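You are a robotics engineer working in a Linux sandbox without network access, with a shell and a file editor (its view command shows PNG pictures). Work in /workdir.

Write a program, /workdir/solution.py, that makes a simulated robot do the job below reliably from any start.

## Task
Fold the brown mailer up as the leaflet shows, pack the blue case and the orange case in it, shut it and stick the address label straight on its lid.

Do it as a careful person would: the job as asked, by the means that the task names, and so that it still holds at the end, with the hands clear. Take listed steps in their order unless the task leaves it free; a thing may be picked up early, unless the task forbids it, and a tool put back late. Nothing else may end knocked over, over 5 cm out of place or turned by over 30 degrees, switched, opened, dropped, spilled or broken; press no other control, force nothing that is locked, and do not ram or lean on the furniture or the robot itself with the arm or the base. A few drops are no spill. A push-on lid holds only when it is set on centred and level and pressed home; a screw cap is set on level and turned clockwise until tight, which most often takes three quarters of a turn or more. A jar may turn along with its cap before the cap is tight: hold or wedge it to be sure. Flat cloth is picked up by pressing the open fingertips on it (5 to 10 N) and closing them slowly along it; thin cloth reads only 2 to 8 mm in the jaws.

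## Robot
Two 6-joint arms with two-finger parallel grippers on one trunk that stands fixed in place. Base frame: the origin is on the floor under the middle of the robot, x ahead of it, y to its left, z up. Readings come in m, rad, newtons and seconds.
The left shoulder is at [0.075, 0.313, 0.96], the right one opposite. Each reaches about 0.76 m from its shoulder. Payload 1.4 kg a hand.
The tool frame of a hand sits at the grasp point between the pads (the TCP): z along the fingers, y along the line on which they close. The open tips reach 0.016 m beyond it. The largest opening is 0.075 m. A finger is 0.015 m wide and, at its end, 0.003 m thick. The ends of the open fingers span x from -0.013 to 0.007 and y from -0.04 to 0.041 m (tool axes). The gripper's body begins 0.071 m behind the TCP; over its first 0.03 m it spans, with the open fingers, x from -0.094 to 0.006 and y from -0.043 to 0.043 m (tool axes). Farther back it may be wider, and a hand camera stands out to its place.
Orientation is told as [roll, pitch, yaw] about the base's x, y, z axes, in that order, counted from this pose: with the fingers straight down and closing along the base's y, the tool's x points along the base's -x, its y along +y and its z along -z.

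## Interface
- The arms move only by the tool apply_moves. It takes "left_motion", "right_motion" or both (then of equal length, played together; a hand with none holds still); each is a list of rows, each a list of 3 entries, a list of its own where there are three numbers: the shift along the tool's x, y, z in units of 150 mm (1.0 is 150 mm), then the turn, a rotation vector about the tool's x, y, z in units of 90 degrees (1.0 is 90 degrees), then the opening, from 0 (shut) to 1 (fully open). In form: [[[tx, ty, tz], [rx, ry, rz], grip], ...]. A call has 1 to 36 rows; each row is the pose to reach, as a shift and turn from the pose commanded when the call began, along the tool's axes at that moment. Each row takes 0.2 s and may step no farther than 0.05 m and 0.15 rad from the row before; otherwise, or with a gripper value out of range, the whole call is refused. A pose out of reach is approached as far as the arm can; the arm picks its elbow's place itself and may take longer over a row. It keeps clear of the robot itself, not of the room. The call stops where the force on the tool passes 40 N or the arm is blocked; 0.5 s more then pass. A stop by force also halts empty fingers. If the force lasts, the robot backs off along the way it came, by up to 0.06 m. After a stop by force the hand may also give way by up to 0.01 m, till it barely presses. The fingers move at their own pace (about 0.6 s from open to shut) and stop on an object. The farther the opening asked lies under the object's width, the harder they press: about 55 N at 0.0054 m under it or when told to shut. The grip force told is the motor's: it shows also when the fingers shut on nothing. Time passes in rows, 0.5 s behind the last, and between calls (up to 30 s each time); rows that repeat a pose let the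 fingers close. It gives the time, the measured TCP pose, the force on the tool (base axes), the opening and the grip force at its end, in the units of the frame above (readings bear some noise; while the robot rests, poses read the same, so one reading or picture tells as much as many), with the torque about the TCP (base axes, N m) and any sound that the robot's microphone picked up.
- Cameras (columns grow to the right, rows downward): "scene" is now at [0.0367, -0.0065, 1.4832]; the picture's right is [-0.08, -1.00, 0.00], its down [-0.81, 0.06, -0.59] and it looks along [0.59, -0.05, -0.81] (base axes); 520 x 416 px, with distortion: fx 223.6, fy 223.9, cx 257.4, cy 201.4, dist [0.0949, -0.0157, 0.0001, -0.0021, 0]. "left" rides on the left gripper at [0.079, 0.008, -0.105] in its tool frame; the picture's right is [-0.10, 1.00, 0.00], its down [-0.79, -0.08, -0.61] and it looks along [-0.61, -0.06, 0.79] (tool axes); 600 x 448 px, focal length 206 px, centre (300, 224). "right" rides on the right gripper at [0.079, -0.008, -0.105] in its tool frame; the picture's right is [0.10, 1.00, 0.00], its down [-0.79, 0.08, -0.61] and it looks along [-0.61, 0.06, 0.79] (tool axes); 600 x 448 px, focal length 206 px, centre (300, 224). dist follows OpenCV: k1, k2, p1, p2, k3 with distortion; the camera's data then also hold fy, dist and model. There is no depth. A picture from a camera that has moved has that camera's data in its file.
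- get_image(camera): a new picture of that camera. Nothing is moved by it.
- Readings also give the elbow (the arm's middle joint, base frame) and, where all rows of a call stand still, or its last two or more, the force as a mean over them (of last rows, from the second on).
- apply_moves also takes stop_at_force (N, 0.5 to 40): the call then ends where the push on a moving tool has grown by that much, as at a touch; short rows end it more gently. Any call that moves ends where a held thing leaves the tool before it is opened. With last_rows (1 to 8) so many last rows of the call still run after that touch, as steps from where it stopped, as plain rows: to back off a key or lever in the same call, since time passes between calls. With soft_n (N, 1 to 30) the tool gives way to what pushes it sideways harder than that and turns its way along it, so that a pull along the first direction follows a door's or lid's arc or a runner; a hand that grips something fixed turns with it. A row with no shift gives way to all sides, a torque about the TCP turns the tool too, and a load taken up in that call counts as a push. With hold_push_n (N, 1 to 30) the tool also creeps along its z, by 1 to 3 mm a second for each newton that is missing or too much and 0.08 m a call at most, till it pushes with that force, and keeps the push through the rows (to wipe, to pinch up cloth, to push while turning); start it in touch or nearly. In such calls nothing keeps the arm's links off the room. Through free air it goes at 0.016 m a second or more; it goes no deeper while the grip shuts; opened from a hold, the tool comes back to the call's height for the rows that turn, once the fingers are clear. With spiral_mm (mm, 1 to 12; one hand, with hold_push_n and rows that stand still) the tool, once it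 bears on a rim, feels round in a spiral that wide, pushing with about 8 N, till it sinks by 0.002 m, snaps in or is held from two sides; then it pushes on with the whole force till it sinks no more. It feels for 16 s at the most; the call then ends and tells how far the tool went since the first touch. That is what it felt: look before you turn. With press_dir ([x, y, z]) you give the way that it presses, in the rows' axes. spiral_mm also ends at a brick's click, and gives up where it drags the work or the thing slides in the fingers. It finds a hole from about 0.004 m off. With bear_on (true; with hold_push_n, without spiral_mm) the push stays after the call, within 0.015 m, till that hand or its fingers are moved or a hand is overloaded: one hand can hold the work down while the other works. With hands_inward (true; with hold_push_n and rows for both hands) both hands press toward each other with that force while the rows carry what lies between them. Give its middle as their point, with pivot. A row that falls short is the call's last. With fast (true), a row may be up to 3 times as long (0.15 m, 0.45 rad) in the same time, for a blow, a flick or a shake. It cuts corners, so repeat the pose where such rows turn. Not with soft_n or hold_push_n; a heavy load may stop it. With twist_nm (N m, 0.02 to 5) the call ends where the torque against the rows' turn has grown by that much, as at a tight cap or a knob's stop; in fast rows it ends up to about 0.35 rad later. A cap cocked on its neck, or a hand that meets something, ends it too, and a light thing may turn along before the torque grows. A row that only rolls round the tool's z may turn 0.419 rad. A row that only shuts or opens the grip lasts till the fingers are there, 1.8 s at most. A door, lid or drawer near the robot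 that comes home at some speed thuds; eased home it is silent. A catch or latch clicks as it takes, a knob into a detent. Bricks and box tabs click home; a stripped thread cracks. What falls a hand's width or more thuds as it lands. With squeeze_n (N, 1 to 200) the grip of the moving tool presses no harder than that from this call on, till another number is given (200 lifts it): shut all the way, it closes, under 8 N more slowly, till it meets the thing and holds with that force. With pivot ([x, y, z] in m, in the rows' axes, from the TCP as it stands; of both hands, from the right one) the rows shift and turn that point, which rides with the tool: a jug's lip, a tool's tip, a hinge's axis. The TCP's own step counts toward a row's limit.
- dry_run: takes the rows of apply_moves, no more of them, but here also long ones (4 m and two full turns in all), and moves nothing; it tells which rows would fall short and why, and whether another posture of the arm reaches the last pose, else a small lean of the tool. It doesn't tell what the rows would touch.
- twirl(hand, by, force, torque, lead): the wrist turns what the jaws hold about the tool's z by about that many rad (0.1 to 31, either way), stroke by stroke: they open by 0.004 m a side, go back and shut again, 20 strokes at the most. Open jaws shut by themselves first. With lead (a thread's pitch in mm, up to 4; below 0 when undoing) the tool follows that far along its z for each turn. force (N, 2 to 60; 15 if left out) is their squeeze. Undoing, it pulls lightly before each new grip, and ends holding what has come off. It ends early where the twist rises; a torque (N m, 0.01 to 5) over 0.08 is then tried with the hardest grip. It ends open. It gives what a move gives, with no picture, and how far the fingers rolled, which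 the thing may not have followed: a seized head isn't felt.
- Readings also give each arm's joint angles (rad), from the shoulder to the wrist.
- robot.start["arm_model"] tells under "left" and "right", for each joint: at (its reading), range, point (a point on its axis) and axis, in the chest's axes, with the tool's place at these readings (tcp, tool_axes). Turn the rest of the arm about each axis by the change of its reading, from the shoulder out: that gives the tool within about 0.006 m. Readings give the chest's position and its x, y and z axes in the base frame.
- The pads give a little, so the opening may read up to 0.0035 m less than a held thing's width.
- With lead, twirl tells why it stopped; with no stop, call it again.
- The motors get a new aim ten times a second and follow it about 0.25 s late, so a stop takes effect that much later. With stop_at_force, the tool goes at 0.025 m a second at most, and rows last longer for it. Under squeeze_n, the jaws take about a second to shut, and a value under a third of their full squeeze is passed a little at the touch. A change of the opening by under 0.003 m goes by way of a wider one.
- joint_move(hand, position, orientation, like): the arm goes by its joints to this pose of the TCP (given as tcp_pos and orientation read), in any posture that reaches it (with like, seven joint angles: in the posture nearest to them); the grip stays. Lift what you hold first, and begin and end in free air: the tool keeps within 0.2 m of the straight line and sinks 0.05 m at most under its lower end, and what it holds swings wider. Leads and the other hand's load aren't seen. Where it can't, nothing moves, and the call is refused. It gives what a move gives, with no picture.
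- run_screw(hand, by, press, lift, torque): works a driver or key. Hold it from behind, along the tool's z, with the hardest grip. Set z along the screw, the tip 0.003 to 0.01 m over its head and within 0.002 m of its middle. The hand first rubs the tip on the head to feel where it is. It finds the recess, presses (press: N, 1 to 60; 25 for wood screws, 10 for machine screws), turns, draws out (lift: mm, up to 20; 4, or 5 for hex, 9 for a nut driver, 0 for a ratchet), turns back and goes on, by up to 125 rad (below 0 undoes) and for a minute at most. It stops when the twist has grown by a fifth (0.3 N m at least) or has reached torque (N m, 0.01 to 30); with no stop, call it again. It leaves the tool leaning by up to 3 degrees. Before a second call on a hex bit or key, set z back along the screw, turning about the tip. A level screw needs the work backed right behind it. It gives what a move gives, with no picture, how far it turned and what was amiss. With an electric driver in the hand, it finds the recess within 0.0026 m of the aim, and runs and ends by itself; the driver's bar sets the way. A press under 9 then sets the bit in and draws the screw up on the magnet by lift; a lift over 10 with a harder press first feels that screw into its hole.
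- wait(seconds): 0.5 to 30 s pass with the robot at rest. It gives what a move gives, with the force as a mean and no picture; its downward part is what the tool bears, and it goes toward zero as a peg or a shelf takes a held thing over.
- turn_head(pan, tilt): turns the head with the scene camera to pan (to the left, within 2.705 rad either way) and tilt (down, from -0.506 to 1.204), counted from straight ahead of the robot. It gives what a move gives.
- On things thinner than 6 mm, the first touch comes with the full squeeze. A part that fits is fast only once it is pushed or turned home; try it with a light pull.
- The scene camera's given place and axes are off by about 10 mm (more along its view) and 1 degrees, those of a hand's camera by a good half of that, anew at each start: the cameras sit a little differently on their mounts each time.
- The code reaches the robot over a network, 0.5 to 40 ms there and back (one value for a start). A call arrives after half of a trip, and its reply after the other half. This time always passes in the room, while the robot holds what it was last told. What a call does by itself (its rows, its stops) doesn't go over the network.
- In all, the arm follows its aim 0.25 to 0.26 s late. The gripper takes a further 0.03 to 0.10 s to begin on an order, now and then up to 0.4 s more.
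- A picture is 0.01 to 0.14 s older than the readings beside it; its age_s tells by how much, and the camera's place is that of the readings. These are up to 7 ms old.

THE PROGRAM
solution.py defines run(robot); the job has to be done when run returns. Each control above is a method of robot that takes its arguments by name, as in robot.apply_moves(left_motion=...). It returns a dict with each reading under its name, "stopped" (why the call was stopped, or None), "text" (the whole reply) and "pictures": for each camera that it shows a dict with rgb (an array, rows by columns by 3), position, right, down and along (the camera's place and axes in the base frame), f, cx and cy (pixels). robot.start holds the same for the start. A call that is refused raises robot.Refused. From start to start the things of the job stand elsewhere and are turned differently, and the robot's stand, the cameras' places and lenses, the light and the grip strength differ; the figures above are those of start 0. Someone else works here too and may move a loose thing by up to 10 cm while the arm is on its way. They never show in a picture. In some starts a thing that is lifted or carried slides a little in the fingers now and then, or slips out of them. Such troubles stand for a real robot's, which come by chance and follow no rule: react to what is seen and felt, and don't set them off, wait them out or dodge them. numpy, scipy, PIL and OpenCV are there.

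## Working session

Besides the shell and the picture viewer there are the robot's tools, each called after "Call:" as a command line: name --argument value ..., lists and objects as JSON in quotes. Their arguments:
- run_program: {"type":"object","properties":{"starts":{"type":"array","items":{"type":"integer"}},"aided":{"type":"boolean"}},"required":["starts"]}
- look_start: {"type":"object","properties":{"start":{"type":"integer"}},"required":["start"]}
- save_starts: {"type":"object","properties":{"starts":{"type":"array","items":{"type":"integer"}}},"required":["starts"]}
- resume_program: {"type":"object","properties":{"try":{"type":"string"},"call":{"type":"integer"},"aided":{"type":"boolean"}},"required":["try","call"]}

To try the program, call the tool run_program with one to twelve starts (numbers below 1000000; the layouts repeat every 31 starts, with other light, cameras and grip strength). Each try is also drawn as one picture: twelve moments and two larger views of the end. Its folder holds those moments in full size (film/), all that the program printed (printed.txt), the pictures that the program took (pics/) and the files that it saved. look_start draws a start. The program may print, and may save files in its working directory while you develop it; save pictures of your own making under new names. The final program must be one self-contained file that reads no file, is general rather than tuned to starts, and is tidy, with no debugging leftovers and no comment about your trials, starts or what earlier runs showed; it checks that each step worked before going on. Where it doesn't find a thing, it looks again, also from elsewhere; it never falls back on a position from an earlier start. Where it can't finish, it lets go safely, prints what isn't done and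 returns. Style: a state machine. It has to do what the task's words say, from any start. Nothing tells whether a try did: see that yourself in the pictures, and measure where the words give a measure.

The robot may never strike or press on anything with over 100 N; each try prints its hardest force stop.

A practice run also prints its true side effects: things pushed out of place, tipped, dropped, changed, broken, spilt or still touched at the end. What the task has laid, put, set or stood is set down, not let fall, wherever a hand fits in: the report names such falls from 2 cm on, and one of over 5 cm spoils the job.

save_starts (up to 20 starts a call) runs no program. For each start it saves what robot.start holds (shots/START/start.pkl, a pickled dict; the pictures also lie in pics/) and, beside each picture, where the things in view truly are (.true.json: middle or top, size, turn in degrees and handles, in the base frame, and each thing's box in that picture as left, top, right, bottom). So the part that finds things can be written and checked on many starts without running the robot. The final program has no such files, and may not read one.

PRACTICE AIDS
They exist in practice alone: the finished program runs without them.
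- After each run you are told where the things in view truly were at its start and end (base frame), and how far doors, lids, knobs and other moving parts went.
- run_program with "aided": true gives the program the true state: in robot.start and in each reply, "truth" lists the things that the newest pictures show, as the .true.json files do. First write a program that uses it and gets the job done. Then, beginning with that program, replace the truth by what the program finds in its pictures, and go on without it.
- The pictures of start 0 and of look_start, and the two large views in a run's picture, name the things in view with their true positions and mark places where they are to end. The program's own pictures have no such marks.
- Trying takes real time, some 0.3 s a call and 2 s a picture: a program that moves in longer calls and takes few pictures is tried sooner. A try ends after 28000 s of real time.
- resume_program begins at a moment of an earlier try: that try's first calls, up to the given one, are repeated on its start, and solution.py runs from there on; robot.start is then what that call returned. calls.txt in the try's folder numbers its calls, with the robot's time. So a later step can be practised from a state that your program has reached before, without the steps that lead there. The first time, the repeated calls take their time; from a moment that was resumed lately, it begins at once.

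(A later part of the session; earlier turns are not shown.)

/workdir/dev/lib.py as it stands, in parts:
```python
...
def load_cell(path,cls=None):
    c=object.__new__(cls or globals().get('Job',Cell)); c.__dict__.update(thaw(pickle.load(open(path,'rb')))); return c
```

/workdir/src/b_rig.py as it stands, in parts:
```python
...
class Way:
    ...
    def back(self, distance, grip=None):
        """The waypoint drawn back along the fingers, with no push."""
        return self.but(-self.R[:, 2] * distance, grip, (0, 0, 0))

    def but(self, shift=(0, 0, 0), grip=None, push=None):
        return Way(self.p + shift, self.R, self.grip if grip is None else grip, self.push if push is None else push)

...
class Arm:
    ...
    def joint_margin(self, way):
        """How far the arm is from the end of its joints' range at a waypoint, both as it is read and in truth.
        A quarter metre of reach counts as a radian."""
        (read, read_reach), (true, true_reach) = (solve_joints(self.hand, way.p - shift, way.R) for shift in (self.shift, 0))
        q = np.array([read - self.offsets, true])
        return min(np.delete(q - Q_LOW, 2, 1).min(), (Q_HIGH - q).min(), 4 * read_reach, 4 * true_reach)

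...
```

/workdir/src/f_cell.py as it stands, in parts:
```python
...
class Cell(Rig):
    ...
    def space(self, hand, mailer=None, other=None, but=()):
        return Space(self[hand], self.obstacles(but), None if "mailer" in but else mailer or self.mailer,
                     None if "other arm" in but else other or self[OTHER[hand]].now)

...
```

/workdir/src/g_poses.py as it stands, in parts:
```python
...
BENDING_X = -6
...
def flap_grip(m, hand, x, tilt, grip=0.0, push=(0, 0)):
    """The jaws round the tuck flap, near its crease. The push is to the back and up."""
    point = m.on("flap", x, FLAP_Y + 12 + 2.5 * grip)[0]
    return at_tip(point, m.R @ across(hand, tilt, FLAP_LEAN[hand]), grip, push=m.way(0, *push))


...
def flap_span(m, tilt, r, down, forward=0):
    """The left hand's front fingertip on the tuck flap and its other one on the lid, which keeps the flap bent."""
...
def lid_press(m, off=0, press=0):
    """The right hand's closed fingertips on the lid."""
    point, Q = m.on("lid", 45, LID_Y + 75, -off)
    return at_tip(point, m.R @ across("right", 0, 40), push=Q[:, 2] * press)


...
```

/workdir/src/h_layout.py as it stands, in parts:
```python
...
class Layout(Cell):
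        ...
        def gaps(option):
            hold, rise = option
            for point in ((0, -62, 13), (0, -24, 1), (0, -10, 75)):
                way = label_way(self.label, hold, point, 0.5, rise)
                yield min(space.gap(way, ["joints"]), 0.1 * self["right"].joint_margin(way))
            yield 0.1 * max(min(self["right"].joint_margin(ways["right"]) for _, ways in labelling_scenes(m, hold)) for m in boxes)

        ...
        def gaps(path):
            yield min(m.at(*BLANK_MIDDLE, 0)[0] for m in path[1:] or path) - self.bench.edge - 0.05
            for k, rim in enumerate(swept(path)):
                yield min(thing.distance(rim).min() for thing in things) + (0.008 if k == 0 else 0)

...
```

```bash
cd /workdir; cat src/h_layout.py; cat dev/ed.py trb l; cat dev/lib.py | head -60
```

```text
# ---------------------------------------------------------------- choosing where on the table each piece of work is done

WALLS_UP = {"front": 88, "back": 75}
BOXED = side_done("left") | side_done("right") | {"front": 82}
WINGS_IN = {"left wing": 95, "right wing": 95}
SHUT = BOXED | WINGS_IN | {"front": 88, "back": 90, "lid": 90, "flap": 90}
LABEL_X, LABEL_PINCH = 16, -16
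BLANK_MIDDLE = np.array([0.0, 40.0])


def scoop_scenes(m, before):
    for r, tilt in ((123, 10), (124, 42), (98, 62)):
        yield m, {"left": end_way(m, 0, r, tilt, 0.3, above=-1)}


def handover_scenes(m, before):
    way = front_way(hanging(m).but(front=4), FRONT_GRASP).but(grip=0.9)
    yield hanging(m), {"left": lifted_way(hanging(m)), "right": way}
    yield hanging(m), {"left": lifted_way(hanging(m)).back(0.05, 0.6), "right": way.back(0.06)}
    for t in (0.3, 0.6):
        yield before.toward(m, t).but({name: angle * t for name, angle in HANG.items()}, propped=1), {}


def held_up(m):
    """A scene with the mailer in the right hand."""
    return m, {"right": front_way(m, FRONT_GRASP)}


def raising_scenes(m, before):
    for plate, front in ((20, 8), (50, 3), (84, 2)):
        yield held_up(m.but(plate=plate, front=front))
    yield held_up(before.toward(m, 0.6).but(pitch=-25, roll=6, propped=1))


def creasing_scenes(m, before):
    for plate in (84, 115, 150):
        yield held_up(m.but(plate=plate))
    for t in (0.25, 0.5, 0.75):
        yield held_up(spun(before, m, t).but(plate=80, z=0.008))


def left_scenes(m, before):
    yield from side_scenes(m, "left")
    yield held_up(m.but(front=8, plate=36))
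    for t in (0.3, 0.6, 0.8, 1):
        yield held_up(swung_back(before, m, t))


def right_scenes(m, before):
    yield from side_scenes(m, "right")
    yield before.toward(m, 0.5).but(WALLS_UP | side_done("left"), z=0.012), {}


def side_scenes(m, hand):
    m = m.but(WALLS_UP | (side_done("left") if hand == "right" else {}))
    holder = front_way(m, FRONT_GRASP) if hand == "left" else side_grip(m, "left")
    yield m, {OTHER[hand]: holder.but(push=-14 * EZ), hand: side_way(m, hand, 0, 0, 60, r=78, above=20)}
    for outer, rolled, tilt, grip in ((8, 0, 60, 0), (50, 0, 42, 0), (92, 30, 5, 0), (92, 95, 0, 0.8), (92, 180, 0, 0.2)):
        yield m.but(side_folds(hand, outer, rolled)), {hand: side_way(m, hand, outer, rolled, tilt, grip=grip)}


def closing_scenes(m, before):
    m = m.but(BOXED)
    for hand, x in (("left", -25), ("right", 25), ("right", BENDING_X)):
        yield m, {hand: flap_grip(m.but(flap=10), hand, x, 25, 0.8).back(0.05)}
        yield m, {hand: flap_grip(m.but(lid=-3, flap=28), hand, x, 20)}
    yield m, {"right": flap_grip(m.but(lid=-20, flap=116), "right", BENDING_X, 87)}
    yield m, {"left": flap_press(m.but(flap=60), 5, 1, off=25)}
    yield m, {"left": flap_span(m.but(back=90, lid=73, flap=104), 20, 26, 0), "right": lid_press(m.but(lid=84))}
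    for x in (-30, 30):
        yield m, {"left": case_grip(Case(x=m.at(x, 0, 0)[0], y=m.at(x, 0, 0)[1], yaw=m["yaw"]), 0.7)}
    yield m, {"left": wipe_way(m, LABEL_X, 24, 58)}


def labelling_scenes(m, hold):
    for y, z, rise in ((-38, 75, 25), (-6, 62, 25), (0, 120, 30)):
        yield m, {"right": label_way(m, hold, (LABEL_X, LABEL_PINCH + y, z), 0.16, rise)}


# For each piece of work: where the mailer best lies for it (x, y, yaw), and some moments of it and of the way there.
STATIONS = {
    "scoop": ((0.43, 0.08, -70), scoop_scenes),
    "handover": ((0.42, 0.07, -65), handover_scenes),
    "raising": ((0.425, 0.08, -66), raising_scenes),
    "creasing": ((0.385, 0.153, -150), creasing_scenes),
    "left": ((0.432, 0.05, -78), left_scenes),
    "right": ((0.44, 0.12, -85), right_scenes),
    "closing": ((0.41, 0.06, -78), closing_scenes)}


def rim_points(thing, step=0.02):
    slabs = thing.slabs()
    corners = [outline @ R.T + t for R, t, outline, _ in slabs]
    return np.vstack(corners + [carried(slabs, *rim_of(thing, step)[:2])])


BLANK_RIM = rim_points(Mailer(), 0.03) - [0, 0, TABLE]


def blank_between(a, b, t):
    """The flat blank part of the way between two places, turning about its middle."""
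    return a.placed(BLANK_MIDDLE, a.at(*BLANK_MIDDLE, 0) * (1 - t) + b.at(*BLANK_MIDDLE, 0) * t, a["yaw"] + (b["yaw"] - a["yaw"]) * t)


def strokes_between(a, b):
    """The places at which the strokes end that slide the blank from one place to another."""
    n = max(abs(b["yaw"] - a["yaw"]) / 52, np.linalg.norm(b.at(*BLANK_MIDDLE, 0) - a.at(*BLANK_MIDDLE, 0)) / 0.17)
    return [blank_between(a, b, k / np.ceil(n)) for k in range(1, int(np.ceil(n)) + 1)] if n > 0.02 else []


def swept(places):
    """The blank's rim all along its way through some places."""
    steps = [blank_between(a, b, t) for a, b in zip(places, places[1:]) for t in (0.2, 0.4, 0.6, 0.8, 1)]
    return [BLANK_RIM @ m.R.T + m.middle for m in steps]


class Layout(Cell):
    """The robot with a plan of its table."""

    def __init__(self, robot):
        super().__init__(robot)
        self.stations = {}
        self.label_hold = self.label_rise = None

    def scenes(self, name, m):
        names = list(STATIONS)
        yield from STATIONS[name][1](m, self.stations.get(names[names.index(name) - 1]))
        if name == "closing":
            yield from labelling_scenes(m.but(SHUT), self.label_hold)

    def choose_label_hold(self, boxes):
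        """A way to pinch the label that has room at the feeder, and also over a box in one of some places."""
        space = self.space("right", but=("mailer", "other arm", "feeder", *CASES))
        options = [(1e-4 * abs(swing) + 1e-4 * abs(rise - 25) + 0.001 * (camera < 0), ((swing, camera), rise))
                   for swing in range(-30, 51, 10) for camera in (1, -1) for rise in (15, 25, 35, 45, 52)]

        def gaps(option):
            hold, rise = option
            for point in ((0, -62, 13), (0, -24, 1), (0, -10, 75)):
                way = label_way(self.label, hold, point, 0.5, rise)
                yield min(space.gap(way, ["joints"]), 0.1 * self["right"].joint_margin(way))
            yield 0.1 * max(min(self["right"].joint_margin(ways["right"]) for _, ways in labelling_scenes(m, hold)) for m in boxes)

        (self.label_hold, self.label_rise), room = best_of(options, gaps, 0.02)
        note("label hold", self.label_hold, self.label_rise, "room %.0f" % (room * 1000))  #DEV

    def scene_gaps(self, scenes, but=()):
        """The room that the mailer and the arms have in some scenes: to other things, to the joints' stops and on the table."""
        things = self.obstacles(but)
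        for m, ways in scenes:
            for hand, way in ways.items():
                margin = self[hand].joint_margin(way)
                yield min(0.008 + 0.085 * margin, 0.4 * margin)
                gaps = Space(self[hand], things).gaps(way)
                yield min(gaps[name] for name in things)
                yield from (min(gaps[name] + 0.013, 3 * gaps[name]) for name in ("trunk", "shoulder"))
                if way.push[2] < -5:
                    asked = Way(*chain(hand, self[hand].aims(way))[:2], 0)
                    yield Space(self[hand], {}).gaps(asked)["trunk"] + 0.015
                if way.tip[2] < TABLE + 0.012 and hand == "left":
                    yield way.tip[0] - self.bench.edge
            rim = rim_points(m, 0.04)
            yield min(thing.distance(rim).min() for thing in things.values())
            yield min(m.at(x, -FLOOR_Y, 0)[0] for x in (-FLOOR_X, FLOOR_X)) - self.bench.edge + 0.025 + m.middle[2] - TABLE + m["plate"]

    def station_room(self, name, m):
        return min(self.scene_gaps(self.scenes(name, Mailer(x=m["x"], y=m["y"], yaw=m["yaw"])), CASES))

    def choose_station(self, name, but=()):
        x, y, yaw = STATIONS[name][0]
        options = [(0.06 * np.hypot(dx, 0.6 * dy) + 1.5e-4 * abs(turn), Mailer(x=x + dx, y=y + dy, yaw=yaw + turn))
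                   for dx in np.arange(-0.075, 0.08, 0.015) for dy in np.arange(-0.125, 0.13, 0.025) for turn in range(-35, 22, 7)]
        self.stations[name], room = best_of(options, lambda m: self.scene_gaps(self.scenes(name, m), but), 0.025)
        note("station", name, self.stations[name], "room %.0f" % (room * 1000))  #DEV

    def slide_path(self, but=()):
        """The places through which the blank slides to the first station in few strokes and clear of everything."""
        start, goal, things = self.mailer, self.stations["scoop"], self.obstacles(but).values()
        options, short = [], wrap(goal["yaw"] - start["yaw"], 360)
        for turn in (short, short - 360 * np.sign(short)) if abs(short) > 120 else (short,):
            end = goal.but(yaw=start["yaw"] + turn)
            stops = [[]] + [[start.placed(BLANK_MIDDLE, (x, y), start["yaw"] + turn * t) for t in shares]
                            for x in np.arange(0.37, 0.55, 0.035) for y in np.arange(-0.04, 0.22, 0.035) for shares in ((0.2,), (0.5,), (0, 1))]
            for places in ([start, *between, end] for between in stops):
                path = [start] + [m for a, b in zip(places, places[1:]) for m in strokes_between(a, b)]
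                length = sum(np.linalg.norm(b.at(*BLANK_MIDDLE, 0) - a.at(*BLANK_MIDDLE, 0)) for a, b in zip(path, path[1:]))
                options.append((0.003 * len(path) + 0.02 * length, path))

        def gaps(path):
            yield min(m.at(*BLANK_MIDDLE, 0)[0] for m in path[1:] or path) - self.bench.edge - 0.05
            for k, rim in enumerate(swept(path)):
                yield min(thing.distance(rim).min() for thing in things) + (0.008 if k == 0 else 0)

        path, room = best_of(options, gaps, 0.02)
        note("slide path", *path[1:], "room %.0f" % (room * 1000))  #DEV
        return path

    def work_balls(self):
        """Balls that fill what the mailer and the hands will sweep near the table."""
        parts = [np.c_[rim, np.zeros(len(rim))] for rim in swept(self.slide_path(but=CASES))]
        parts.append([*self.stations["left"].at(-195, 55, 0), 0.07])  # the left hand's body at the back ear
        for name, station in self.stations.items():
            for m, ways in self.scenes(name, station):
                rim = rim_points(m)
                parts += [np.c_[rim, np.zeros(len(rim))]] + [arm_balls(hand, way) for hand, way in ways.items()]
        balls = np.vstack(parts)
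        return balls[balls[:, 2] - balls[:, 3] < TABLE + 0.05]

    def case_room(self, name, case, mailer, forward=PACKING_LEAN):
        """The room that the left hand has for taking up a case with some lean."""
        space = self.space("left", mailer, but=(name, "other arm"))
        ways = [case_grip(case, 0.9, forward).but(EZ * up) for up in (0, 0.05)]
        flat = [panel for panel, (R, t) in space.frames.items() if R[2, 2] > 0.99 and t[2] < TABLE + 0.004]
        return min(min(space.gap(way, ["table", "joints"] + flat), 0.12 * self["left"].joint_margin(way)) for way in ways)

    def parking_place(self, name, balls, forward):
        """A place for a case that is out of the way, and from which it can be packed later."""
        case, box, rim = self.cases[name], self.stations["closing"].but(BOXED), rim_points(self.mailer)
        others = self.obstacles([name]).values()
        options = [(0.01 * np.hypot(x - case["x"], y - case["y"]) + 3e-5 * abs(yaw + 90), Case(x=x, y=y, yaw=yaw))
                   for x in np.arange(self.bench.edge + 0.04, 0.68, 0.015) for y in np.arange(0.1, 0.56, 0.015)
                   for yaw in (-150, -120, -90, -60, -35)]

        def gaps(place):
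            yield (place.distance(balls[:, :3]) - balls[:, 3]).min()
            yield place.distance(rim).min()
            corners = rim_points(place)
            yield min(thing.distance(corners - EZ * 0.006).min() for thing in others) + 0.005
            yield corners[:, 0].min() - self.bench.edge + 0.015
            yield self.case_room(name, place, box) + 0.008
            yield self.case_room(name, place, self.mailer, forward) + 0.008

        place, room = best_of(options, gaps, 0.025)
        note("parking", name, place, "room %.0f" % (room * 1000))  #DEV
        return place, room
def sub(f, a, b, n=1):
    f='/workdir/src/'+[x for x in __import__('os').listdir('/workdir/src') if x.startswith(f)][0]
    s=open(f).read(); assert s.count(a)>=1, (f,a); open(f,'w').write(s.replace(a,b) if n==0 else s.replace(a,b,n))
def cut(f, a, b, new):
    f='/workdir/src/'+[x for x in __import__('os').listdir('/workdir/src') if x.startswith(f)][0]
    s=open(f).read(); i=s.index(a); j=s.index(b,i+1) if b else len(s); open(f,'w').write(s[:i]+new+s[j:])
#!/bin/bash
# usage: tr RUN : troubles of a batch
for d in $(ls -d /workdir/runs/$1_start* | sort -t t -k3 -n); do echo "== ${d##*start}: $(grep -E "DONE|FAIL|GAVE" $d/log.txt | cut -c1-160 | tr '\n' ' ') $(grep -h "true label" $d/log.txt | tail -1 | cut -c11-)"; grep -h "TROUBLE" $d/log.txt | sed -E "s/\('(run|run_both|move|_play)', [0-9]+\),? ?//g; s/\] .*//; s/TROUBLE (Trouble)?//; s/[()']//g; s/, [0-9]+//g" | cut -c1-130; done
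#!/bin/bash
# usage: l [start] [tail n]
d=$(ls -d /workdir/runs/*_start${1:-*}|tail -1); echo $d
cat $d/log.txt | cut -c1-220 | tail -${2:-1000}
import sys,os,glob,pickle,json,time
exec(compile(''.join(open(f).read() for f in sorted(glob.glob('/workdir/src/[a-y]_*.py')))+open('/workdir/dev/hooks.py').read().replace("open('log.txt', 'a')","sys.stdout"),'lib','exec'))
def overlay(view,things,scale=1,crop=None):
    im=cv2.resize(np.uint8(np.clip(view.rgb[...,::-1]*(0.7+0.3*view.open[...,None]),0,255)),None,fx=scale,fy=scale,interpolation=cv2.INTER_CUBIC); U=[]
    for t,col in things:
        i,p,n=skyline(view,t,rim_of(t)); u=(view.project(carried(t.slabs(),i,p))+.5)*scale-.5 if len(i) else []; U+=list(u)
        for q in u: cv2.circle(im,tuple(np.int32(q*8)),5,col,-1,cv2.LINE_AA,3)
    if crop and U:
        U=np.array(U); c=(U.min(0)+U.max(0))/2; s=max(np.ptp(U[:,0])/crop[0],np.ptp(U[:,1])/crop[1])*1.25; s=max(s,.6)
        im=cv2.warpAffine(im,np.array([[1/s,0,crop[0]/2-c[0]/s],[0,1/s,crop[1]/2-c[1]/s]]),crop,flags=cv2.INTER_AREA)
    elif crop: im=cv2.resize(im,crop)
    return im
def sheet(ims,n=5,f='/workdir/my/a.png',names=None):
    ims=[i.copy() for i in ims]
    for i,t in zip(ims,names or []): cv2.putText(i,str(t),(3,14),0,.45,(0,255,0),1)
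    while len(ims)%n: ims.append(ims[0]*0)
    cv2.imwrite(f,np.vstack([np.hstack(ims[i:i+n]) for i in range(0,len(ims),n)]))
def rundir(n): return sorted(glob.glob('/workdir/runs/%03d_*'%n[0]+str(n[1]) if isinstance(n,tuple) else '/workdir/runs/%03d_*'%n))[0]
def load_views(d):
    out=[]
    with open(d+'/views.pkl','rb') as f:
        while True:
            try: r=pickle.load(f)
            except EOFError: return out
            v=object.__new__(View); v.__dict__.update(r['view']); v.rgb=np.float32(cv2.imdecode(v.rgb,-1)); v.open=np.float32(cv2.imdecode(v.open,-1)); r['view']=v; out.append(r)
def load_cell(path,cls=None):
    c=object.__new__(cls or globals().get('Job',Cell)); c.__dict__.update(thaw(pickle.load(open(path,'rb')))); return c
```

```bash
cd /workdir; for s in 31 37 32 42; do echo == $s; awk '/STATE tuck_lid/{p=1} p{print} /STATE check_lid/{if(p) exit}' runs/107_start$s/log.txt | cut -c1-170; done
```

```text
== 31
 699 STATE tuck_lid #400 at <x 466 y 66 yaw -81 plate 0 front 82 z 0 roll 0 pitch 0 back 82 lid 1 flap 56> back 82 flap 61 front 81 lbe 89 lfe 89 li 99 lo 90 lt 80 lw 100
 703   fit n413/0.90 m 2 -1 -0 -0d back 82(82) lid 2(2) flap 57(61)
 704   .tuck_lid l(-11 78 179) lag(1 -1 -3) g74.8  | m 2 -1 -0 -0d
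 705   .tuck_lid l(-12 62 166) lag(-0 1 -5) g74.8 flap 76 lid 9 | m 2 -1 -0 -0d
 707   .tuck_lid l(-13 46 144) lag(-1 -4 -7) g67.9 back 85 flap 100 lid 12 | m 2 -1 -0 -0d
 708   .tuck_lid l(-12 41 139) lag(-0 -1 -1) g48.7 flap 114 | m 2 -1 -0 -0d
 709   .tuck_lid l(-12 36 139) lag(0 -3 8) g27.1 flap 117 lid 9 | m 2 -0 -0 -0d
 709   .tuck_lid l(-11 34 139) lag(1 -4 13) g23.8 lid 11 | m 2 -0 -0 -0d
 711   .tuck_lid l(-11 11 129) lag(1 -5 10) g24.5 lid 29 | m 2 -0 -0 -0d
 712   .tuck_lid l(-10 -5 110) lag(2 -10 0) g26.8 flap 109 lid 50 | m 4 7 -0 -2d
 714   .tuck_lid l(-12 -16 91) lag(0 -10 -6) g30.3 flap 89 lid 67 | m 3 10 -0 -2d
 715   .tuck_lid l(-9 -16 87) lag(3 -3 3) g34.3 flap 86 | m 4 12 -0 -2d
 716   .tuck_lid l(-6 -18 86) lag(6 3 9) g36.1 flap 82 | m 4 12 -0 -2d
 717   .tuck_lid l(-9 -25 71) lag(3 -1 4) g45.3 flap 65 lid 79 | m 4 12 -0 -2d
 723   .meet_lid r(46 -19 79) lag(1 -3 4) g0.0 flap 56 lid 82 | m 5 13 -0 -2d
 725   .tuck_lid l(-32 -40 124) lag(-0 -2 -3) g67.7  | m 5 13 -0 -2d
 729   .go l(-377 -106 242) lag(-1 1 -2) g74.3 back 89 flap 48 | m 4 12 -0 -2d
 729 STATE press_lid #418 at <x 466 y 66 yaw -81 plate 0 front 82 z 0 roll 0 pitch 0 back 83 lid 84 flap 86> back 89 flap 48 front 81 lbe 89 lfe 90 li 100 lo 90 lt 80 lw 
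 730   .press_lid r(47 -22 61) lag(2 -3 5) g0.0 flap 9 lid 90 | m 5 13 -0 -2d
 732   .press_lid r(47 -25 61) lag(2 2 5) g0.0  | m 4 12 -0 -2d
 743   .ease r(46 -23 64) lag(1 4 7) g0.0  | m 4 12 -0 -2d
 744   .lift_off r(46 -25 108) lag(1 2 2) g0.0 flap 24 lid 61 | m 4 12 -0 -2d
 749 STATE check_lid #424 at <x 466 y 66 yaw -81 plate 0 front 88 z 0 roll 0 pitch 0 back 90 lid 90 flap 90> back 90 flap 24 front 81 lbe 89 lfe 90 li 100 lo 90 lt 80 lw 
== 37
 755 STATE tuck_lid #417 at <x 466 y 99 yaw -84 plate 0 front 82 z 0 roll 0 pitch 0 back 83 lid 1 flap 56> back 82 flap 61 front 82 lbe 89 lfe 89 li 96 lo 89 lt 83 lw 100
 759   fit n418/0.84 m -3 2 -0 0d back 83(82) lid 1(1) flap 56(61)
 761   .tuck_lid l(-10 77 180) lag(2 -2 -2) g74.5  | m -3 2 -0 0d
 762   .tuck_lid l(-11 62 167) lag(1 1 -4) g74.4 flap 76 lid 8 | m -3 2 -0 0d
 763   .tuck_lid l(-13 49 145) lag(-1 -1 -6) g67.6 flap 99 lid 14 | m -3 2 -0 0d
 764   .tuck_lid l(-11 44 140) lag(1 2 -0) g48.4 flap 112 lid 11 | m -3 2 -0 0d
 765   .tuck_lid l(-11 39 139) lag(1 -0 8) g27.7 flap 117 | m -3 2 -0 0d
 766   .tuck_lid l(-10 36 139) lag(2 -2 13) g24.6  | m -3 2 -0 0d
 768   .tuck_lid l(-10 16 132) lag(2 0 13) g24.6 lid 26 | m -3 2 -0 0d
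 769   .tuck_lid l(-10 -5 109) lag(2 -9 -0) g22.4 flap 103 lid 56 | m -2 13 -0 0d
 770   .tuck_lid l(-11 -17 90) lag(1 -11 -7) g26.9 flap 87 lid 71 | m -2 14 -0 0d
 771   .tuck_lid l(-9 -16 86) lag(3 -3 2) g34.9 flap 82 | m -1 15 -0 -1d
 773   .tuck_lid l(-7 -18 85) lag(5 3 8) g36.6  | m -1 15 -0 -1d
 774   .tuck_lid l(-8 -24 73) lag(4 -1 6) g45.3 flap 64 lid 80 | m -1 15 -0 -1d
 780   .meet_lid r(44 -15 82) lag(-1 2 7) g0.0 flap 55 lid 84 | m -1 15 -0 -1d
 782   .tuck_lid l(-31 -40 125) lag(1 -2 -1) g67.3  | m -1 15 -0 -1d
 786   .go l(-336 -131 247) lag(-0 1 3) g73.5 back 84 | m -1 15 -0 -1d
 786 STATE press_lid #435 at <x 466 y 99 yaw -84 plate 0 front 82 z 0 roll 0 pitch 0 back 83 lid 84 flap 86> back 84 flap 52 front 82 lbe 89 lfe 90 li 96 lo 89 lt 83 lw 1
 787   .press_lid r(47 -20 60) lag(2 -1 4) g0.0 flap 6 lid 94 | m -1 15 -0 -1d
 788   .press_lid r(47 -23 57) lag(2 4 1) g0.0 flap -9 | m -1 15 -0 -1d
 800   .ease r(45 -21 61) lag(0 6 5) g0.0 flap -3 | m -1 14 -0 -1d
 801   .lift_off r(48 -22 107) lag(3 4 1) g0.0 flap 5 lid 67 | m -1 14 -0 -1d
 806 STATE check_lid #441 at <x 466 y 99 yaw -84 plate 0 front 88 z 0 roll 0 pitch 0 back 90 lid 90 flap 90> back 86 flap 5 front 82 lbe 89 lfe 90 li 96 lo 89 lt 83 lw 10
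== 32
 687 STATE tuck_lid #372 at <x 472 y 71 yaw -78 plate 0 front 82 z 0 roll 0 pitch 0 back 83 lid -1 flap 56> back 82 flap 60 front 82 lbe 89 lfe 88 li 99 lo 90 lt 80 lw 10
 691   fit n412/0.82 m 6 1 -0 0d back 84(82) lid -2(1) flap 50(60)
 692   .tuck_lid l(-12 81 179) lag(-0 1 -4) g75.2  | m 6 1 -0 0d
 694   .tuck_lid l(-13 65 167) lag(-1 2 -4) g75.1 flap 74 lid 9 | m 6 1 -0 0d
 695   .tuck_lid l(-15 52 146) lag(-3 1 -5) g67.8 flap 97 lid 12 | m 6 1 -0 0d
 696   .tuck_lid l(-13 47 142) lag(-1 4 1) g48.3 back 84 flap 112 lid 10 | m 6 1 -0 0d
 697   .tuck_lid l(-13 42 139) lag(-1 1 8) g27.7 flap 117 | m 6 1 -0 0d
 698   .tuck_lid l(-13 39 139) lag(-1 1 13) g24.9  | m 6 2 -0 0d
 699   .tuck_lid l(-13 24 135) lag(-1 8 16) g24.8 lid 20 | m 6 2 -0 0d
 700   .tuck_lid l(-10 1 118) lag(2 -4 8) g24.2 lid 42 | m 6 2 -0 0d
 702   .tuck_lid l(-11 -10 97) lag(1 -4 -0) g27.7 flap 100 lid 63 | m 6 11 -0 -3d
 703   .tuck_lid l(-12 -18 78) lag(0 -5 -6) g34.2 flap 88 lid 76 | m 6 12 -0 -3d
 704   .tuck_lid l(-12 -18 75) lag(0 3 -2) g35.5  | m 6 12 -0 -3d
 705   .tuck_lid l(-12 -16 68) lag(-0 7 2) g45.0 lid 80 | m 6 12 -0 -3d
 711   .meet_lid r(47 -20 72) lag(2 -3 -3) g0.1 lid 87 | m 6 12 -0 -3d
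 713   .tuck_lid l(-32 -38 125) lag(-0 0 -1) g67.7  | m 4 -5 -0 -1d
 717 STATE press_lid #390 at <x 472 y 71 yaw -78 plate 0 front 82 z 0 roll 0 pitch 0 back 83 lid 84 flap 86> back 84 flap 86 front 81 lbe 89 lfe 88 li 99 lo 90 lt 80 lw 1
 718   .press_lid r(49 -20 53) lag(4 -2 -3) g0.1 flap 80 lid 99 | m 4 -5 -0 -1d
 720   .press_lid r(48 -27 54) lag(3 -0 -3) g0.1 back 88 flap 84 lid 95 | m 4 -5 -0 -1d
 731   .ease r(49 -23 57) lag(4 3 1) g0.1  | m 4 -5 -0 -1d
 732   .lift_off r(49 -26 103) lag(4 0 -3) g0.1  | m 4 -5 -0 -1d
 737 STATE check_lid #396 at <x 472 y 71 yaw -78 plate 0 front 88 z 0 roll 0 pitch 0 back 90 lid 90 flap 90> back 88 flap 85 front 81 lbe 89 lfe 88 li 99 lo 90 lt 80 lw 1
== 42
 681 STATE tuck_lid #380 at <x 474 y 69 yaw -78 plate 0 front 82 z 0 roll 0 pitch 0 back 84 lid 0 flap 56> back 82 flap 60 front 82 lbe 89 lfe 89 li 96 lo 89 lt 84 lw 100
 685   fit n432/0.91 m 0 -1 -0 -0d back 84(82) lid -0(1) flap 56(60)
 686   .tuck_lid l(-14 80 181) lag(-2 1 -2) g74.8  | m 0 -1 -0 -0d
 687   .tuck_lid l(-15 64 168) lag(-3 2 -3) g74.7 flap 75 lid 8 | m 0 -1 -0 -0d
 688   .tuck_lid l(-16 51 148) lag(-4 1 -3) g66.8 flap 98 lid 13 | m 0 -1 -0 -0d
 690   .tuck_lid l(-16 48 143) lag(-4 5 3) g49.1 flap 112 lid 10 | m 0 -1 -0 -0d
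 691   .tuck_lid l(-15 42 141) lag(-3 2 10) g27.5 flap 117 lid 8 | m 0 -1 -0 -0d
 692   .tuck_lid l(-14 41 141) lag(-2 3 15) g24.9  | m 0 0 -0 -0d
 693   .tuck_lid l(-14 25 137) lag(-2 9 18) g24.5 lid 20 | m 0 0 -0 -0d
 694   .tuck_lid l(-12 12 129) lag(0 7 19) g24.2 lid 33 | m 4 3 -0 -1d
 695   .tuck_lid l(-11 -11 98) lag(1 -4 1) g27.3 flap 113 lid 61 | m 4 4 -0 -1d
 696   .tuck_lid l(-12 -21 78) lag(0 -8 -6) g34.1 flap 88 lid 78 | m 4 5 -0 -1d
 697   .tuck_lid l(-11 -23 73) lag(1 -1 -4) g35.4 lid 82 | m 4 6 -0 -1d
 699   .tuck_lid l(-13 -21 66) lag(-1 2 -1) g47.7 lid 85 | m 4 6 -0 -2d
 705   .meet_lid r(47 -19 71) lag(2 -2 -4) g0.0 flap 84 lid 90 | m 4 6 -0 -2d
 707   .tuck_lid l(-34 -38 125) lag(-2 0 -1) g67.2  | m 0 -6 -0 2d
 711 STATE press_lid #398 at <x 474 y 69 yaw -78 plate 0 front 82 z 0 roll 0 pitch 0 back 83 lid 84 flap 86> back 83 flap 84 front 82 lbe 89 lfe 89 li 96 lo 89 lt 84 lw 9
 712   .press_lid r(48 -17 56) lag(3 1 -1) g0.0 flap 78 lid 100 | m 0 -6 -0 2d
 714   .press_lid r(48 -21 56) lag(3 6 -1) g0.0  | m 0 -6 -0 2d
 725   .ease r(48 -18 58) lag(3 9 1) g0.0  | m -0 -7 -0 2d
 726   .lift_off r(49 -25 102) lag(4 2 -5) g0.0 flap 84 lid 92 | m -0 -7 -0 2d
 731 STATE check_lid #404 at <x 474 y 69 yaw -78 plate 0 front 88 z 0 roll 0 pitch 0 back 90 lid 90 flap 90> back 83 flap 84 front 82 lbe 89 lfe 90 li 96 lo 89 lt 84 lw 9
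```

```bash
cd /workdir; cat > /tmp/t.py <<'E'
exec(open('/workdir/dev/lib.py').read())
for d in sorted(glob.glob('/workdir/runs/10[67]_start*')):
    if not os.path.exists(d+'/at_tuck_lid.pkl'): continue
    c=load_cell(d+'/at_tuck_lid.pkl'); m=c.mailer; o=[]
    for lid in (10,45,78):
      for tilt in ((-10,0) if lid==10 else (20,35,45,55,65) if lid==78 else (20,35)):
        p=m.but(back=83,lid=lid,flap=112); w=flap_span(p,tilt,20,0)
        g=c.space('left',p,lid_press(m.but(lid=84)) if lid==78 else None).gaps(w)
        k=min((k for k in g if k not in ('lid','flap','joints','left wing','right wing')),key=g.get)
        o.append('%d/%d j%.2f %s%.0f'%(lid,tilt,c['left'].joint_margin(w),k[:3],g[k]*1000))
    print(d[-11:],'%.0f %.0f %.0f'%(m['x']*1e3,m['y']*1e3,m['yaw']),' | '.join(o))
E
python /tmp/t.py
```

```text
106_start10 473 68 -73 10/-10 j0.17 ben60 | 10/0 j0.30 bac84 | 45/20 j0.74 fro76 | 45/35 j0.82 fro70 | 78/20 j0.84 oth-8 | 78/35 j0.71 oth14 | 78/45 j0.60 fro16 | 78/55 j0.53 fro14 | 78/65 j0.25 tru-1
106_start13 471 86 -79 10/-10 j0.08 bac80 | 10/0 j0.23 bac84 | 45/20 j0.72 fro76 | 45/35 j0.79 fro70 | 78/20 j0.82 oth-7 | 78/35 j0.67 oth16 | 78/45 j0.55 fro16 | 78/55 j0.46 fro14 | 78/65 j0.17 tru-5
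106_start17 472 66 -81 10/-10 j0.09 bac80 | 10/0 j0.23 bac84 | 45/20 j0.72 fro76 | 45/35 j0.78 fro70 | 78/20 j0.82 oth-7 | 78/35 j0.66 oth17 | 78/45 j0.53 fro16 | 78/55 j0.44 fro14 | 78/65 j0.11 tru-1
106_start19 470 67 -79 10/-10 j0.11 bac80 | 10/0 j0.25 bac84 | 45/20 j0.73 fro76 | 45/35 j0.79 fro70 | 78/20 j0.83 oth-7 | 78/35 j0.67 oth15 | 78/45 j0.55 fro16 | 78/55 j0.47 fro14 | 78/65 j0.14 tru-3
106_start23 468 71 -76 10/-10 j0.16 ben56 | 10/0 j0.29 bac84 | 45/20 j0.75 fro76 | 45/35 j0.81 fro70 | 78/20 j0.86 oth-8 | 78/35 j0.69 oth15 | 78/45 j0.58 fro16 | 78/55 j0.50 fro14 | 78/65 j0.23 tru-6
106_start24 470 86 -77 10/-10 j0.15 ben70 | 10/0 j0.29 bac84 | 45/20 j0.77 fro76 | 45/35 j0.78 fro70 | 78/20 j0.87 oth-8 | 78/35 j0.67 oth14 | 78/45 j0.55 fro16 | 78/55 j0.47 fro14 | 78/65 j0.18 tru-6
106_start25 449 69 -80 10/-10 j0.19 bac80 | 10/0 j0.33 bac84 | 45/20 j0.80 fro76 | 45/35 j0.72 fro70 | 78/20 j0.82 oth-8 | 78/35 j0.60 oth14 | 78/45 j0.48 fro16 | 78/55 j0.40 fro14 | 78/65 j0.12 tru-13
106_start27 474 92 -78 10/-10 j0.08 bac80 | 10/0 j0.23 bac84 | 45/20 j0.71 fro76 | 45/35 j0.78 fro70 | 78/20 j0.82 oth-8 | 78/35 j0.66 oth15 | 78/45 j0.54 fro16 | 78/55 j0.45 fro14 | 78/65 j0.16 tru-4
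106_start28 473 70 -74 10/-10 j0.11 bac80 | 10/0 j0.24 bac84 | 45/20 j0.69 fro76 | 45/35 j0.83 fro70 | 78/20 j0.79 oth-7 | 78/35 j0.72 oth16 | 78/45 j0.62 fro16 | 78/55 j0.54 fro14 | 78/65 j0.27 tru-2
106_start29 471 63 -81 10/-10 j0.08 bac80 | 10/0 j0.23 bac84 | 45/20 j0.71 fro76 | 45/35 j0.83 fro70 | 78/20 j0.81 oth-8 | 78/35 j0.72 oth15 | 78/45 j0.59 fro16 | 78/55 j0.51 fro14 | 78/65 j0.21 tru-1
106_start30 463 72 -73 10/-10 j0.21 bac80 | 10/0 j0.34 bac84 | 45/20 j0.78 fro76 | 45/35 j0.76 fro70 | 78/20 j0.85 oth-8 | 78/35 j0.65 oth14 | 78/45 j0.55 fro16 | 78/55 j0.47 fro14 | 78/65 j0.21 tru-10
/106_start8 463 94 -74 10/-10 j0.20 bac80 | 10/0 j0.34 bac84 | 45/20 j0.81 fro76 | 45/35 j0.73 fro70 | 78/20 j0.83 oth-7 | 78/35 j0.62 oth16 | 78/45 j0.51 fro16 | 78/55 j0.43 fro14 | 78/65 j0.16 tru-12
107_start31 466 66 -81 10/-10 j0.11 bac80 | 10/0 j0.26 bac84 | 45/20 j0.74 fro76 | 45/35 j0.78 fro70 | 78/20 j0.84 oth-8 | 78/35 j0.66 oth15 | 78/45 j0.54 fro16 | 78/55 j0.45 fro14 | 78/65 j0.14 tru-7
107_start32 472 71 -78 10/-10 j0.12 bac80 | 10/0 j0.26 bac84 | 45/20 j0.73 fro76 | 45/35 j0.82 fro70 | 78/20 j0.84 oth-8 | 78/35 j0.71 oth14 | 78/45 j0.59 fro16 | 78/55 j0.50 fro14 | 78/65 j0.21 tru-2
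107_start33 474 70 -79 10/-10 j0.10 ben50 | 10/0 j0.24 bac84 | 45/20 j0.72 fro76 | 45/35 j0.82 fro70 | 78/20 j0.83 oth-7 | 78/35 j0.71 oth16 | 78/45 j0.59 fro16 | 78/55 j0.50 fro14 | 78/65 j0.21 tru-0
107_start36 470 67 -80 10/-10 j0.11 ben74 | 10/0 j0.25 bac84 | 45/20 j0.73 fro76 | 45/35 j0.79 fro70 | 78/20 j0.83 oth-7 | 78/35 j0.68 oth16 | 78/45 j0.56 fro16 | 78/55 j0.47 fro14 | 78/65 j0.16 tru-4
107_start37 466 99 -84 10/-10 j0.10 ben53 | 10/0 j0.25 bac84 | 45/20 j0.77 fro76 | 45/35 j0.74 fro70 | 78/20 j0.86 oth-8 | 78/35 j0.61 oth14 | 78/45 j0.47 fro16 | 78/55 j0.37 fro14 | 78/65 j0.04 tru-10
107_start42 474 69 -78 10/-10 j0.11 bac80 | 10/0 j0.25 bac84 | 45/20 j0.72 fro76 | 45/35 j0.77 fro70 | 78/20 j0.83 oth-8 | 78/35 j0.66 oth13 | 78/45 j0.54 fro16 | 78/55 j0.46 fro14 | 78/65 j0.12 tru-1
107_start53 477 68 -80 10/-10 j0.08 bac80 | 10/0 j0.23 bac84 | 45/20 j0.71 fro76 | 45/35 j0.82 fro70 | 78/20 j0.81 oth-7 | 78/35 j0.70 oth16 | 78/45 j0.58 fro16 | 78/55 j0.49 fro14 | 78/65 j0.18 tru3
107_start55 473 69 -79 10/-10 j0.11 ben78 | 10/0 j0.25 bac84 | 45/20 j0.72 fro76 | 45/35 j0.83 fro70 | 78/20 j0.83 oth-8 | 78/35 j0.71 oth14 | 78/45 j0.59 fro16 | 78/55 j0.50 fro14 | 78/65 j0.21 tru-1
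107_start57 470 66 -80 10/-10 j0.11 ben77 | 10/0 j0.25 bac84 | 45/20 j0.73 fro76 | 45/35 j0.82 fro70 | 78/20 j0.83 oth-7 | 78/35 j0.71 oth16 | 78/45 j0.59 fro16 | 78/55 j0.50 fro14 | 78/65 j0.21 tru-3
```

```bash
cd /workdir; cat > /tmp/t.py <<'E'
exec(open('/workdir/dev/lib.py').read())
for d in sorted(glob.glob('/workdir/runs/10[67]_start*'))[::2]:
    if not os.path.exists(d+'/at_tuck_lid.pkl'): continue
    c=load_cell(d+'/at_tuck_lid.pkl'); m=c.mailer; o=[]
    for lid,flap in ((65,15),(40,50)):
      for tilt in (40,50,60,70):
        p=m.but(back=86,lid=lid,flap=flap); w=flap_grip(p,'right',BENDING_X,tilt,0.8)
        g=c.space('right',p).gaps(w); g2=c.space('right',p).gaps(w.back(0.06))
        o.append('%d/%d j%.2f,%.2f t%.0f,%.0f f%.0f'%(lid,tilt,c['right'].joint_margin(w),c['right'].joint_margin(w.back(.06)),g['trunk']*1000,g2['trunk']*1000,g['flap']*1000))
    print(d[-7:],' | '.join(o))
E
python /tmp/t.py; tail -30 runs/107_start31/log.txt | cut -c1-170
```

```text
start10 65/40 j0.81,0.75 t91,118 f9 | 65/50 j0.77,0.62 t68,87 f14 | 65/60 j0.54,0.48 t50,49 f19 | 65/70 j0.23,0.15 t26,7 f25 | 40/40 j0.69,0.73 t116,144 f4 | 40/50 j0.75,0.70 t93,116 f9 | 40/60 j0.70,0.61 t74,78 f14 | 40/70 j0.41,0.36 t50,35 f19
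start17 65/40 j0.84,0.73 t83,100 f9 | 65/50 j0.77,0.58 t56,73 f14 | 65/60 j0.53,0.46 t33,46 f19 | 65/70 j0.24,0.13 t20,5 f25 | 40/40 j0.73,0.85 t112,126 f4 | 40/50 j0.84,0.71 t84,100 f9 | 40/60 j0.70,0.57 t58,75 f14 | 40/70 j0.41,0.34 t45,34 f19
start23 65/40 j0.83,0.76 t85,108 f9 | 65/50 j0.78,0.59 t57,85 f14 | 65/60 j0.53,0.47 t39,47 f19 | 65/70 j0.23,0.13 t23,6 f25 | 40/40 j0.71,0.78 t114,134 f4 | 40/50 j0.77,0.73 t86,113 f9 | 40/60 j0.70,0.59 t64,76 f14 | 40/70 j0.41,0.34 t49,34 f19
start25 65/40 j0.86,0.70 t83,84 f9 | 65/50 j0.74,0.55 t55,66 f14 | 65/60 j0.53,0.43 t24,37 f19 | 65/70 j0.24,0.12 t3,5 f25 | 40/40 j0.77,0.85 t112,110 f4 | 40/50 j0.87,0.68 t84,92 f9 | 40/60 j0.70,0.54 t53,65 f14 | 40/70 j0.41,0.33 t27,34 f19
start28 65/40 j0.80,0.74 t89,116 f9 | 65/50 j0.75,0.65 t66,87 f14 | 65/60 j0.60,0.52 t48,48 f19 | 65/70 j0.30,0.20 t25,6 f25 | 40/40 j0.69,0.72 t115,142 f4 | 40/50 j0.73,0.68 t91,116 f9 | 40/60 j0.67,0.64 t73,77 f14 | 40/70 j0.47,0.41 t49,35 f19
start30 65/40 j0.83,0.74 t86,108 f9 | 65/50 j0.74,0.57 t59,87 f14 | 65/60 j0.47,0.44 t42,48 f19 | 65/70 j0.16,0.07 t23,6 f25 | 40/40 j0.71,0.75 t115,134 f4 | 40/50 j0.76,0.71 t87,116 f9 | 40/60 j0.65,0.56 t66,77 f14 | 40/70 j0.35,0.30 t50,35 f19
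start31 65/40 j0.86,0.74 t83,97 f9 | 65/50 j0.79,0.59 t56,70 f14 | 65/60 j0.56,0.47 t29,46 f19 | 65/70 j0.27,0.16 t17,5 f25 | 40/40 j0.74,0.87 t112,123 f4 | 40/50 j0.85,0.72 t85,97 f9 | 40/60 j0.72,0.59 t54,75 f14 | 40/70 j0.44,0.36 t41,34 f19
start33 65/40 j0.82,0.79 t84,109 f9 | 65/50 j0.78,0.63 t57,82 f14 | 65/60 j0.55,0.51 t39,46 f19 | 65/70 j0.26,0.15 t22,5 f25 | 40/40 j0.70,0.78 t113,135 f4 | 40/50 j0.76,0.73 t85,109 f9 | 40/60 j0.68,0.63 t64,75 f14 | 40/70 j0.43,0.36 t49,34 f19
start37 65/40 j0.75,0.83 t82,95 f9 | 65/50 j0.84,0.69 t55,68 f14 | 65/60 j0.62,0.57 t27,38 f19 | 65/70 j0.36,0.24 t15,5 f25 | 40/40 j0.65,0.79 t111,122 f4 | 40/50 j0.75,0.81 t83,96 f9 | 40/60 j0.75,0.69 t52,65 f14 | 40/70 j0.50,0.41 t39,33 f19
start53 65/40 j0.80,0.79 t84,110 f9 | 65/50 j0.83,0.63 t58,83 f14 | 65/60 j0.58,0.51 t40,46 f19 | 65/70 j0.30,0.19 t22,5 f25 | 40/40 j0.69,0.81 t113,136 f4 | 40/50 j0.80,0.77 t85,110 f9 | 40/60 j0.74,0.63 t65,75 f14 | 40/70 j0.46,0.38 t49,34 f19
 862 TROUBLE Trouble("the lid doesn't stay shut") [('check_lid', 2418)] back 89 flap -6 front 81 lbe 89 lfe 90 li 100 lo 90 lt 80 lw 100 lid 52 rbe 89 rfe 90 ri 101 ro 90
 862 STATE review_box #465 at <x 479 y 95 yaw -88 plate 0 front 88 z 0 roll 0 pitch 0 back 89 lid 53 flap 90> back 89 flap -6 front 81 lbe 89 lfe 90 li 100 lo 90 lt 80 lw
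 862   fit n418/0.88 m 2 -1 -0 -0d back 89(89) lid 90(52) flap 90(-6)
 862 STATE press_lid #466 at <x 479 y 95 yaw -88 plate 0 front 88 z 0 roll 0 pitch 0 back 89 lid 90 flap 90> back 89 flap -6 front 81 lbe 89 lfe 90 li 100 lo 90 lt 80 lw 
 867   .go r(49 -24 85) lag(4 1 0) g0.0 lid 58 | m -22 0 -0 -4d
 868   .meet_lid r(49 -29 59) lag(4 -4 -0) g0.0  | m -24 0 -0 -3d
 870   .press_lid r(52 -28 57) lag(7 -9 1) g0.0  | m -24 1 -0 -3d
 872   .press_lid r(50 -31 58) lag(5 -4 1) g0.0  | m -24 0 -0 -3d
 883   .ease r(49 -28 60) lag(4 -2 3) g0.0  | m -24 0 -0 -4d
 884   .lift_off r(48 -27 106) lag(3 0 -1) g0.0 lid 51 | m -25 0 -0 -4d
 889 STATE check_lid #474 at <x 479 y 95 yaw -88 plate 0 front 88 z 0 roll 0 pitch 0 back 90 lid 90 flap 90> back 89 flap -6 front 81 lbe 89 lfe 90 li 100 lo 90 lt 80 lw 
 889   fit n394/0.91 m 1 -0 -0 -0d back 89(89)
 889 peer room 30
 894   fit n167/0.63 m 3 -4 -1 -7d z 1() back 88(89) lid 53(51)
 900 TROUBLE Trouble("the lid doesn't stay shut") [('check_lid', 2418)] back 89 flap -6 front 81 lbe 89 lfe 90 li 100 lo 90 lt 80 lw 100 lid 51 rbe 89 rfe 90 ri 101 ro 90
 900 STATE review_box #478 at <x 478 y 121 yaw -92 plate 0 front 88 z 0 roll 0 pitch 0 back 88 lid 53 flap 90> back 89 flap -6 front 81 lbe 89 lfe 90 li 100 lo 90 lt 80 l
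 900   fit n423/0.88 m 1 -0 -0 -0d back 89(89) lid 50(51) flap 89(-6)
 900 STATE press_lid #479 at <x 478 y 121 yaw -92 plate 0 front 88 z 0 roll 0 pitch 0 back 89 lid 50 flap 89> back 89 flap -6 front 81 lbe 89 lfe 90 li 100 lo 90 lt 80 lw
 907   .meet_lid r(48 -23 95) lag(3 -17 -11) g0.1 lid 66 | m 1 -0 -0 -0d
 910   .press_lid r(51 -29 53) lag(6 -10 -4) g0.1 flap -41 lid 95 | m 1 -0 -0 -0d
 911   .press_lid r(50 -31 54) lag(5 -5 -3) g0.1  | m 1 -0 -0 -0d
 923   .ease r(47 -26 61) lag(2 1 4) g0.1 flap -9 lid 92 | m 0 -0 -0 -0d
 924   .lift_off r(46 -25 108) lag(1 2 1) g0.1 flap -6 lid 61 | m 0 -0 -0 -0d
 929 STATE check_lid #487 at <x 478 y 121 yaw -92 plate 0 front 88 z 0 roll 0 pitch 0 back 90 lid 90 flap 90> back 89 flap -6 front 81 lbe 89 lfe 90 li 100 lo 90 lt 80 lw
 929   fit n394/0.87 m 1 -1 -0 0d back 89(89)
 929 peer room 30
 934   fit n160/0.75 m 1 2 1 1d z -2() back 88(89) lid 60(58)
 940 TROUBLE Trouble("the lid doesn't stay shut") [('check_lid', 2418)] back 89 flap -6 front 81 lbe 89 lfe 90 li 100 lo 90 lt 80 lw 100 lid 58 rbe 89 rfe 90 ri 101 ro 90
 940 GAVE UP
 940 DONE back 89 flap -6 front 81 lbe 89 lfe 90 li 100 lo 90 lt 80 lw 100 lid 58 rbe 89 rfe 90 ri 101 ro 90 rt 78 rw 100
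```

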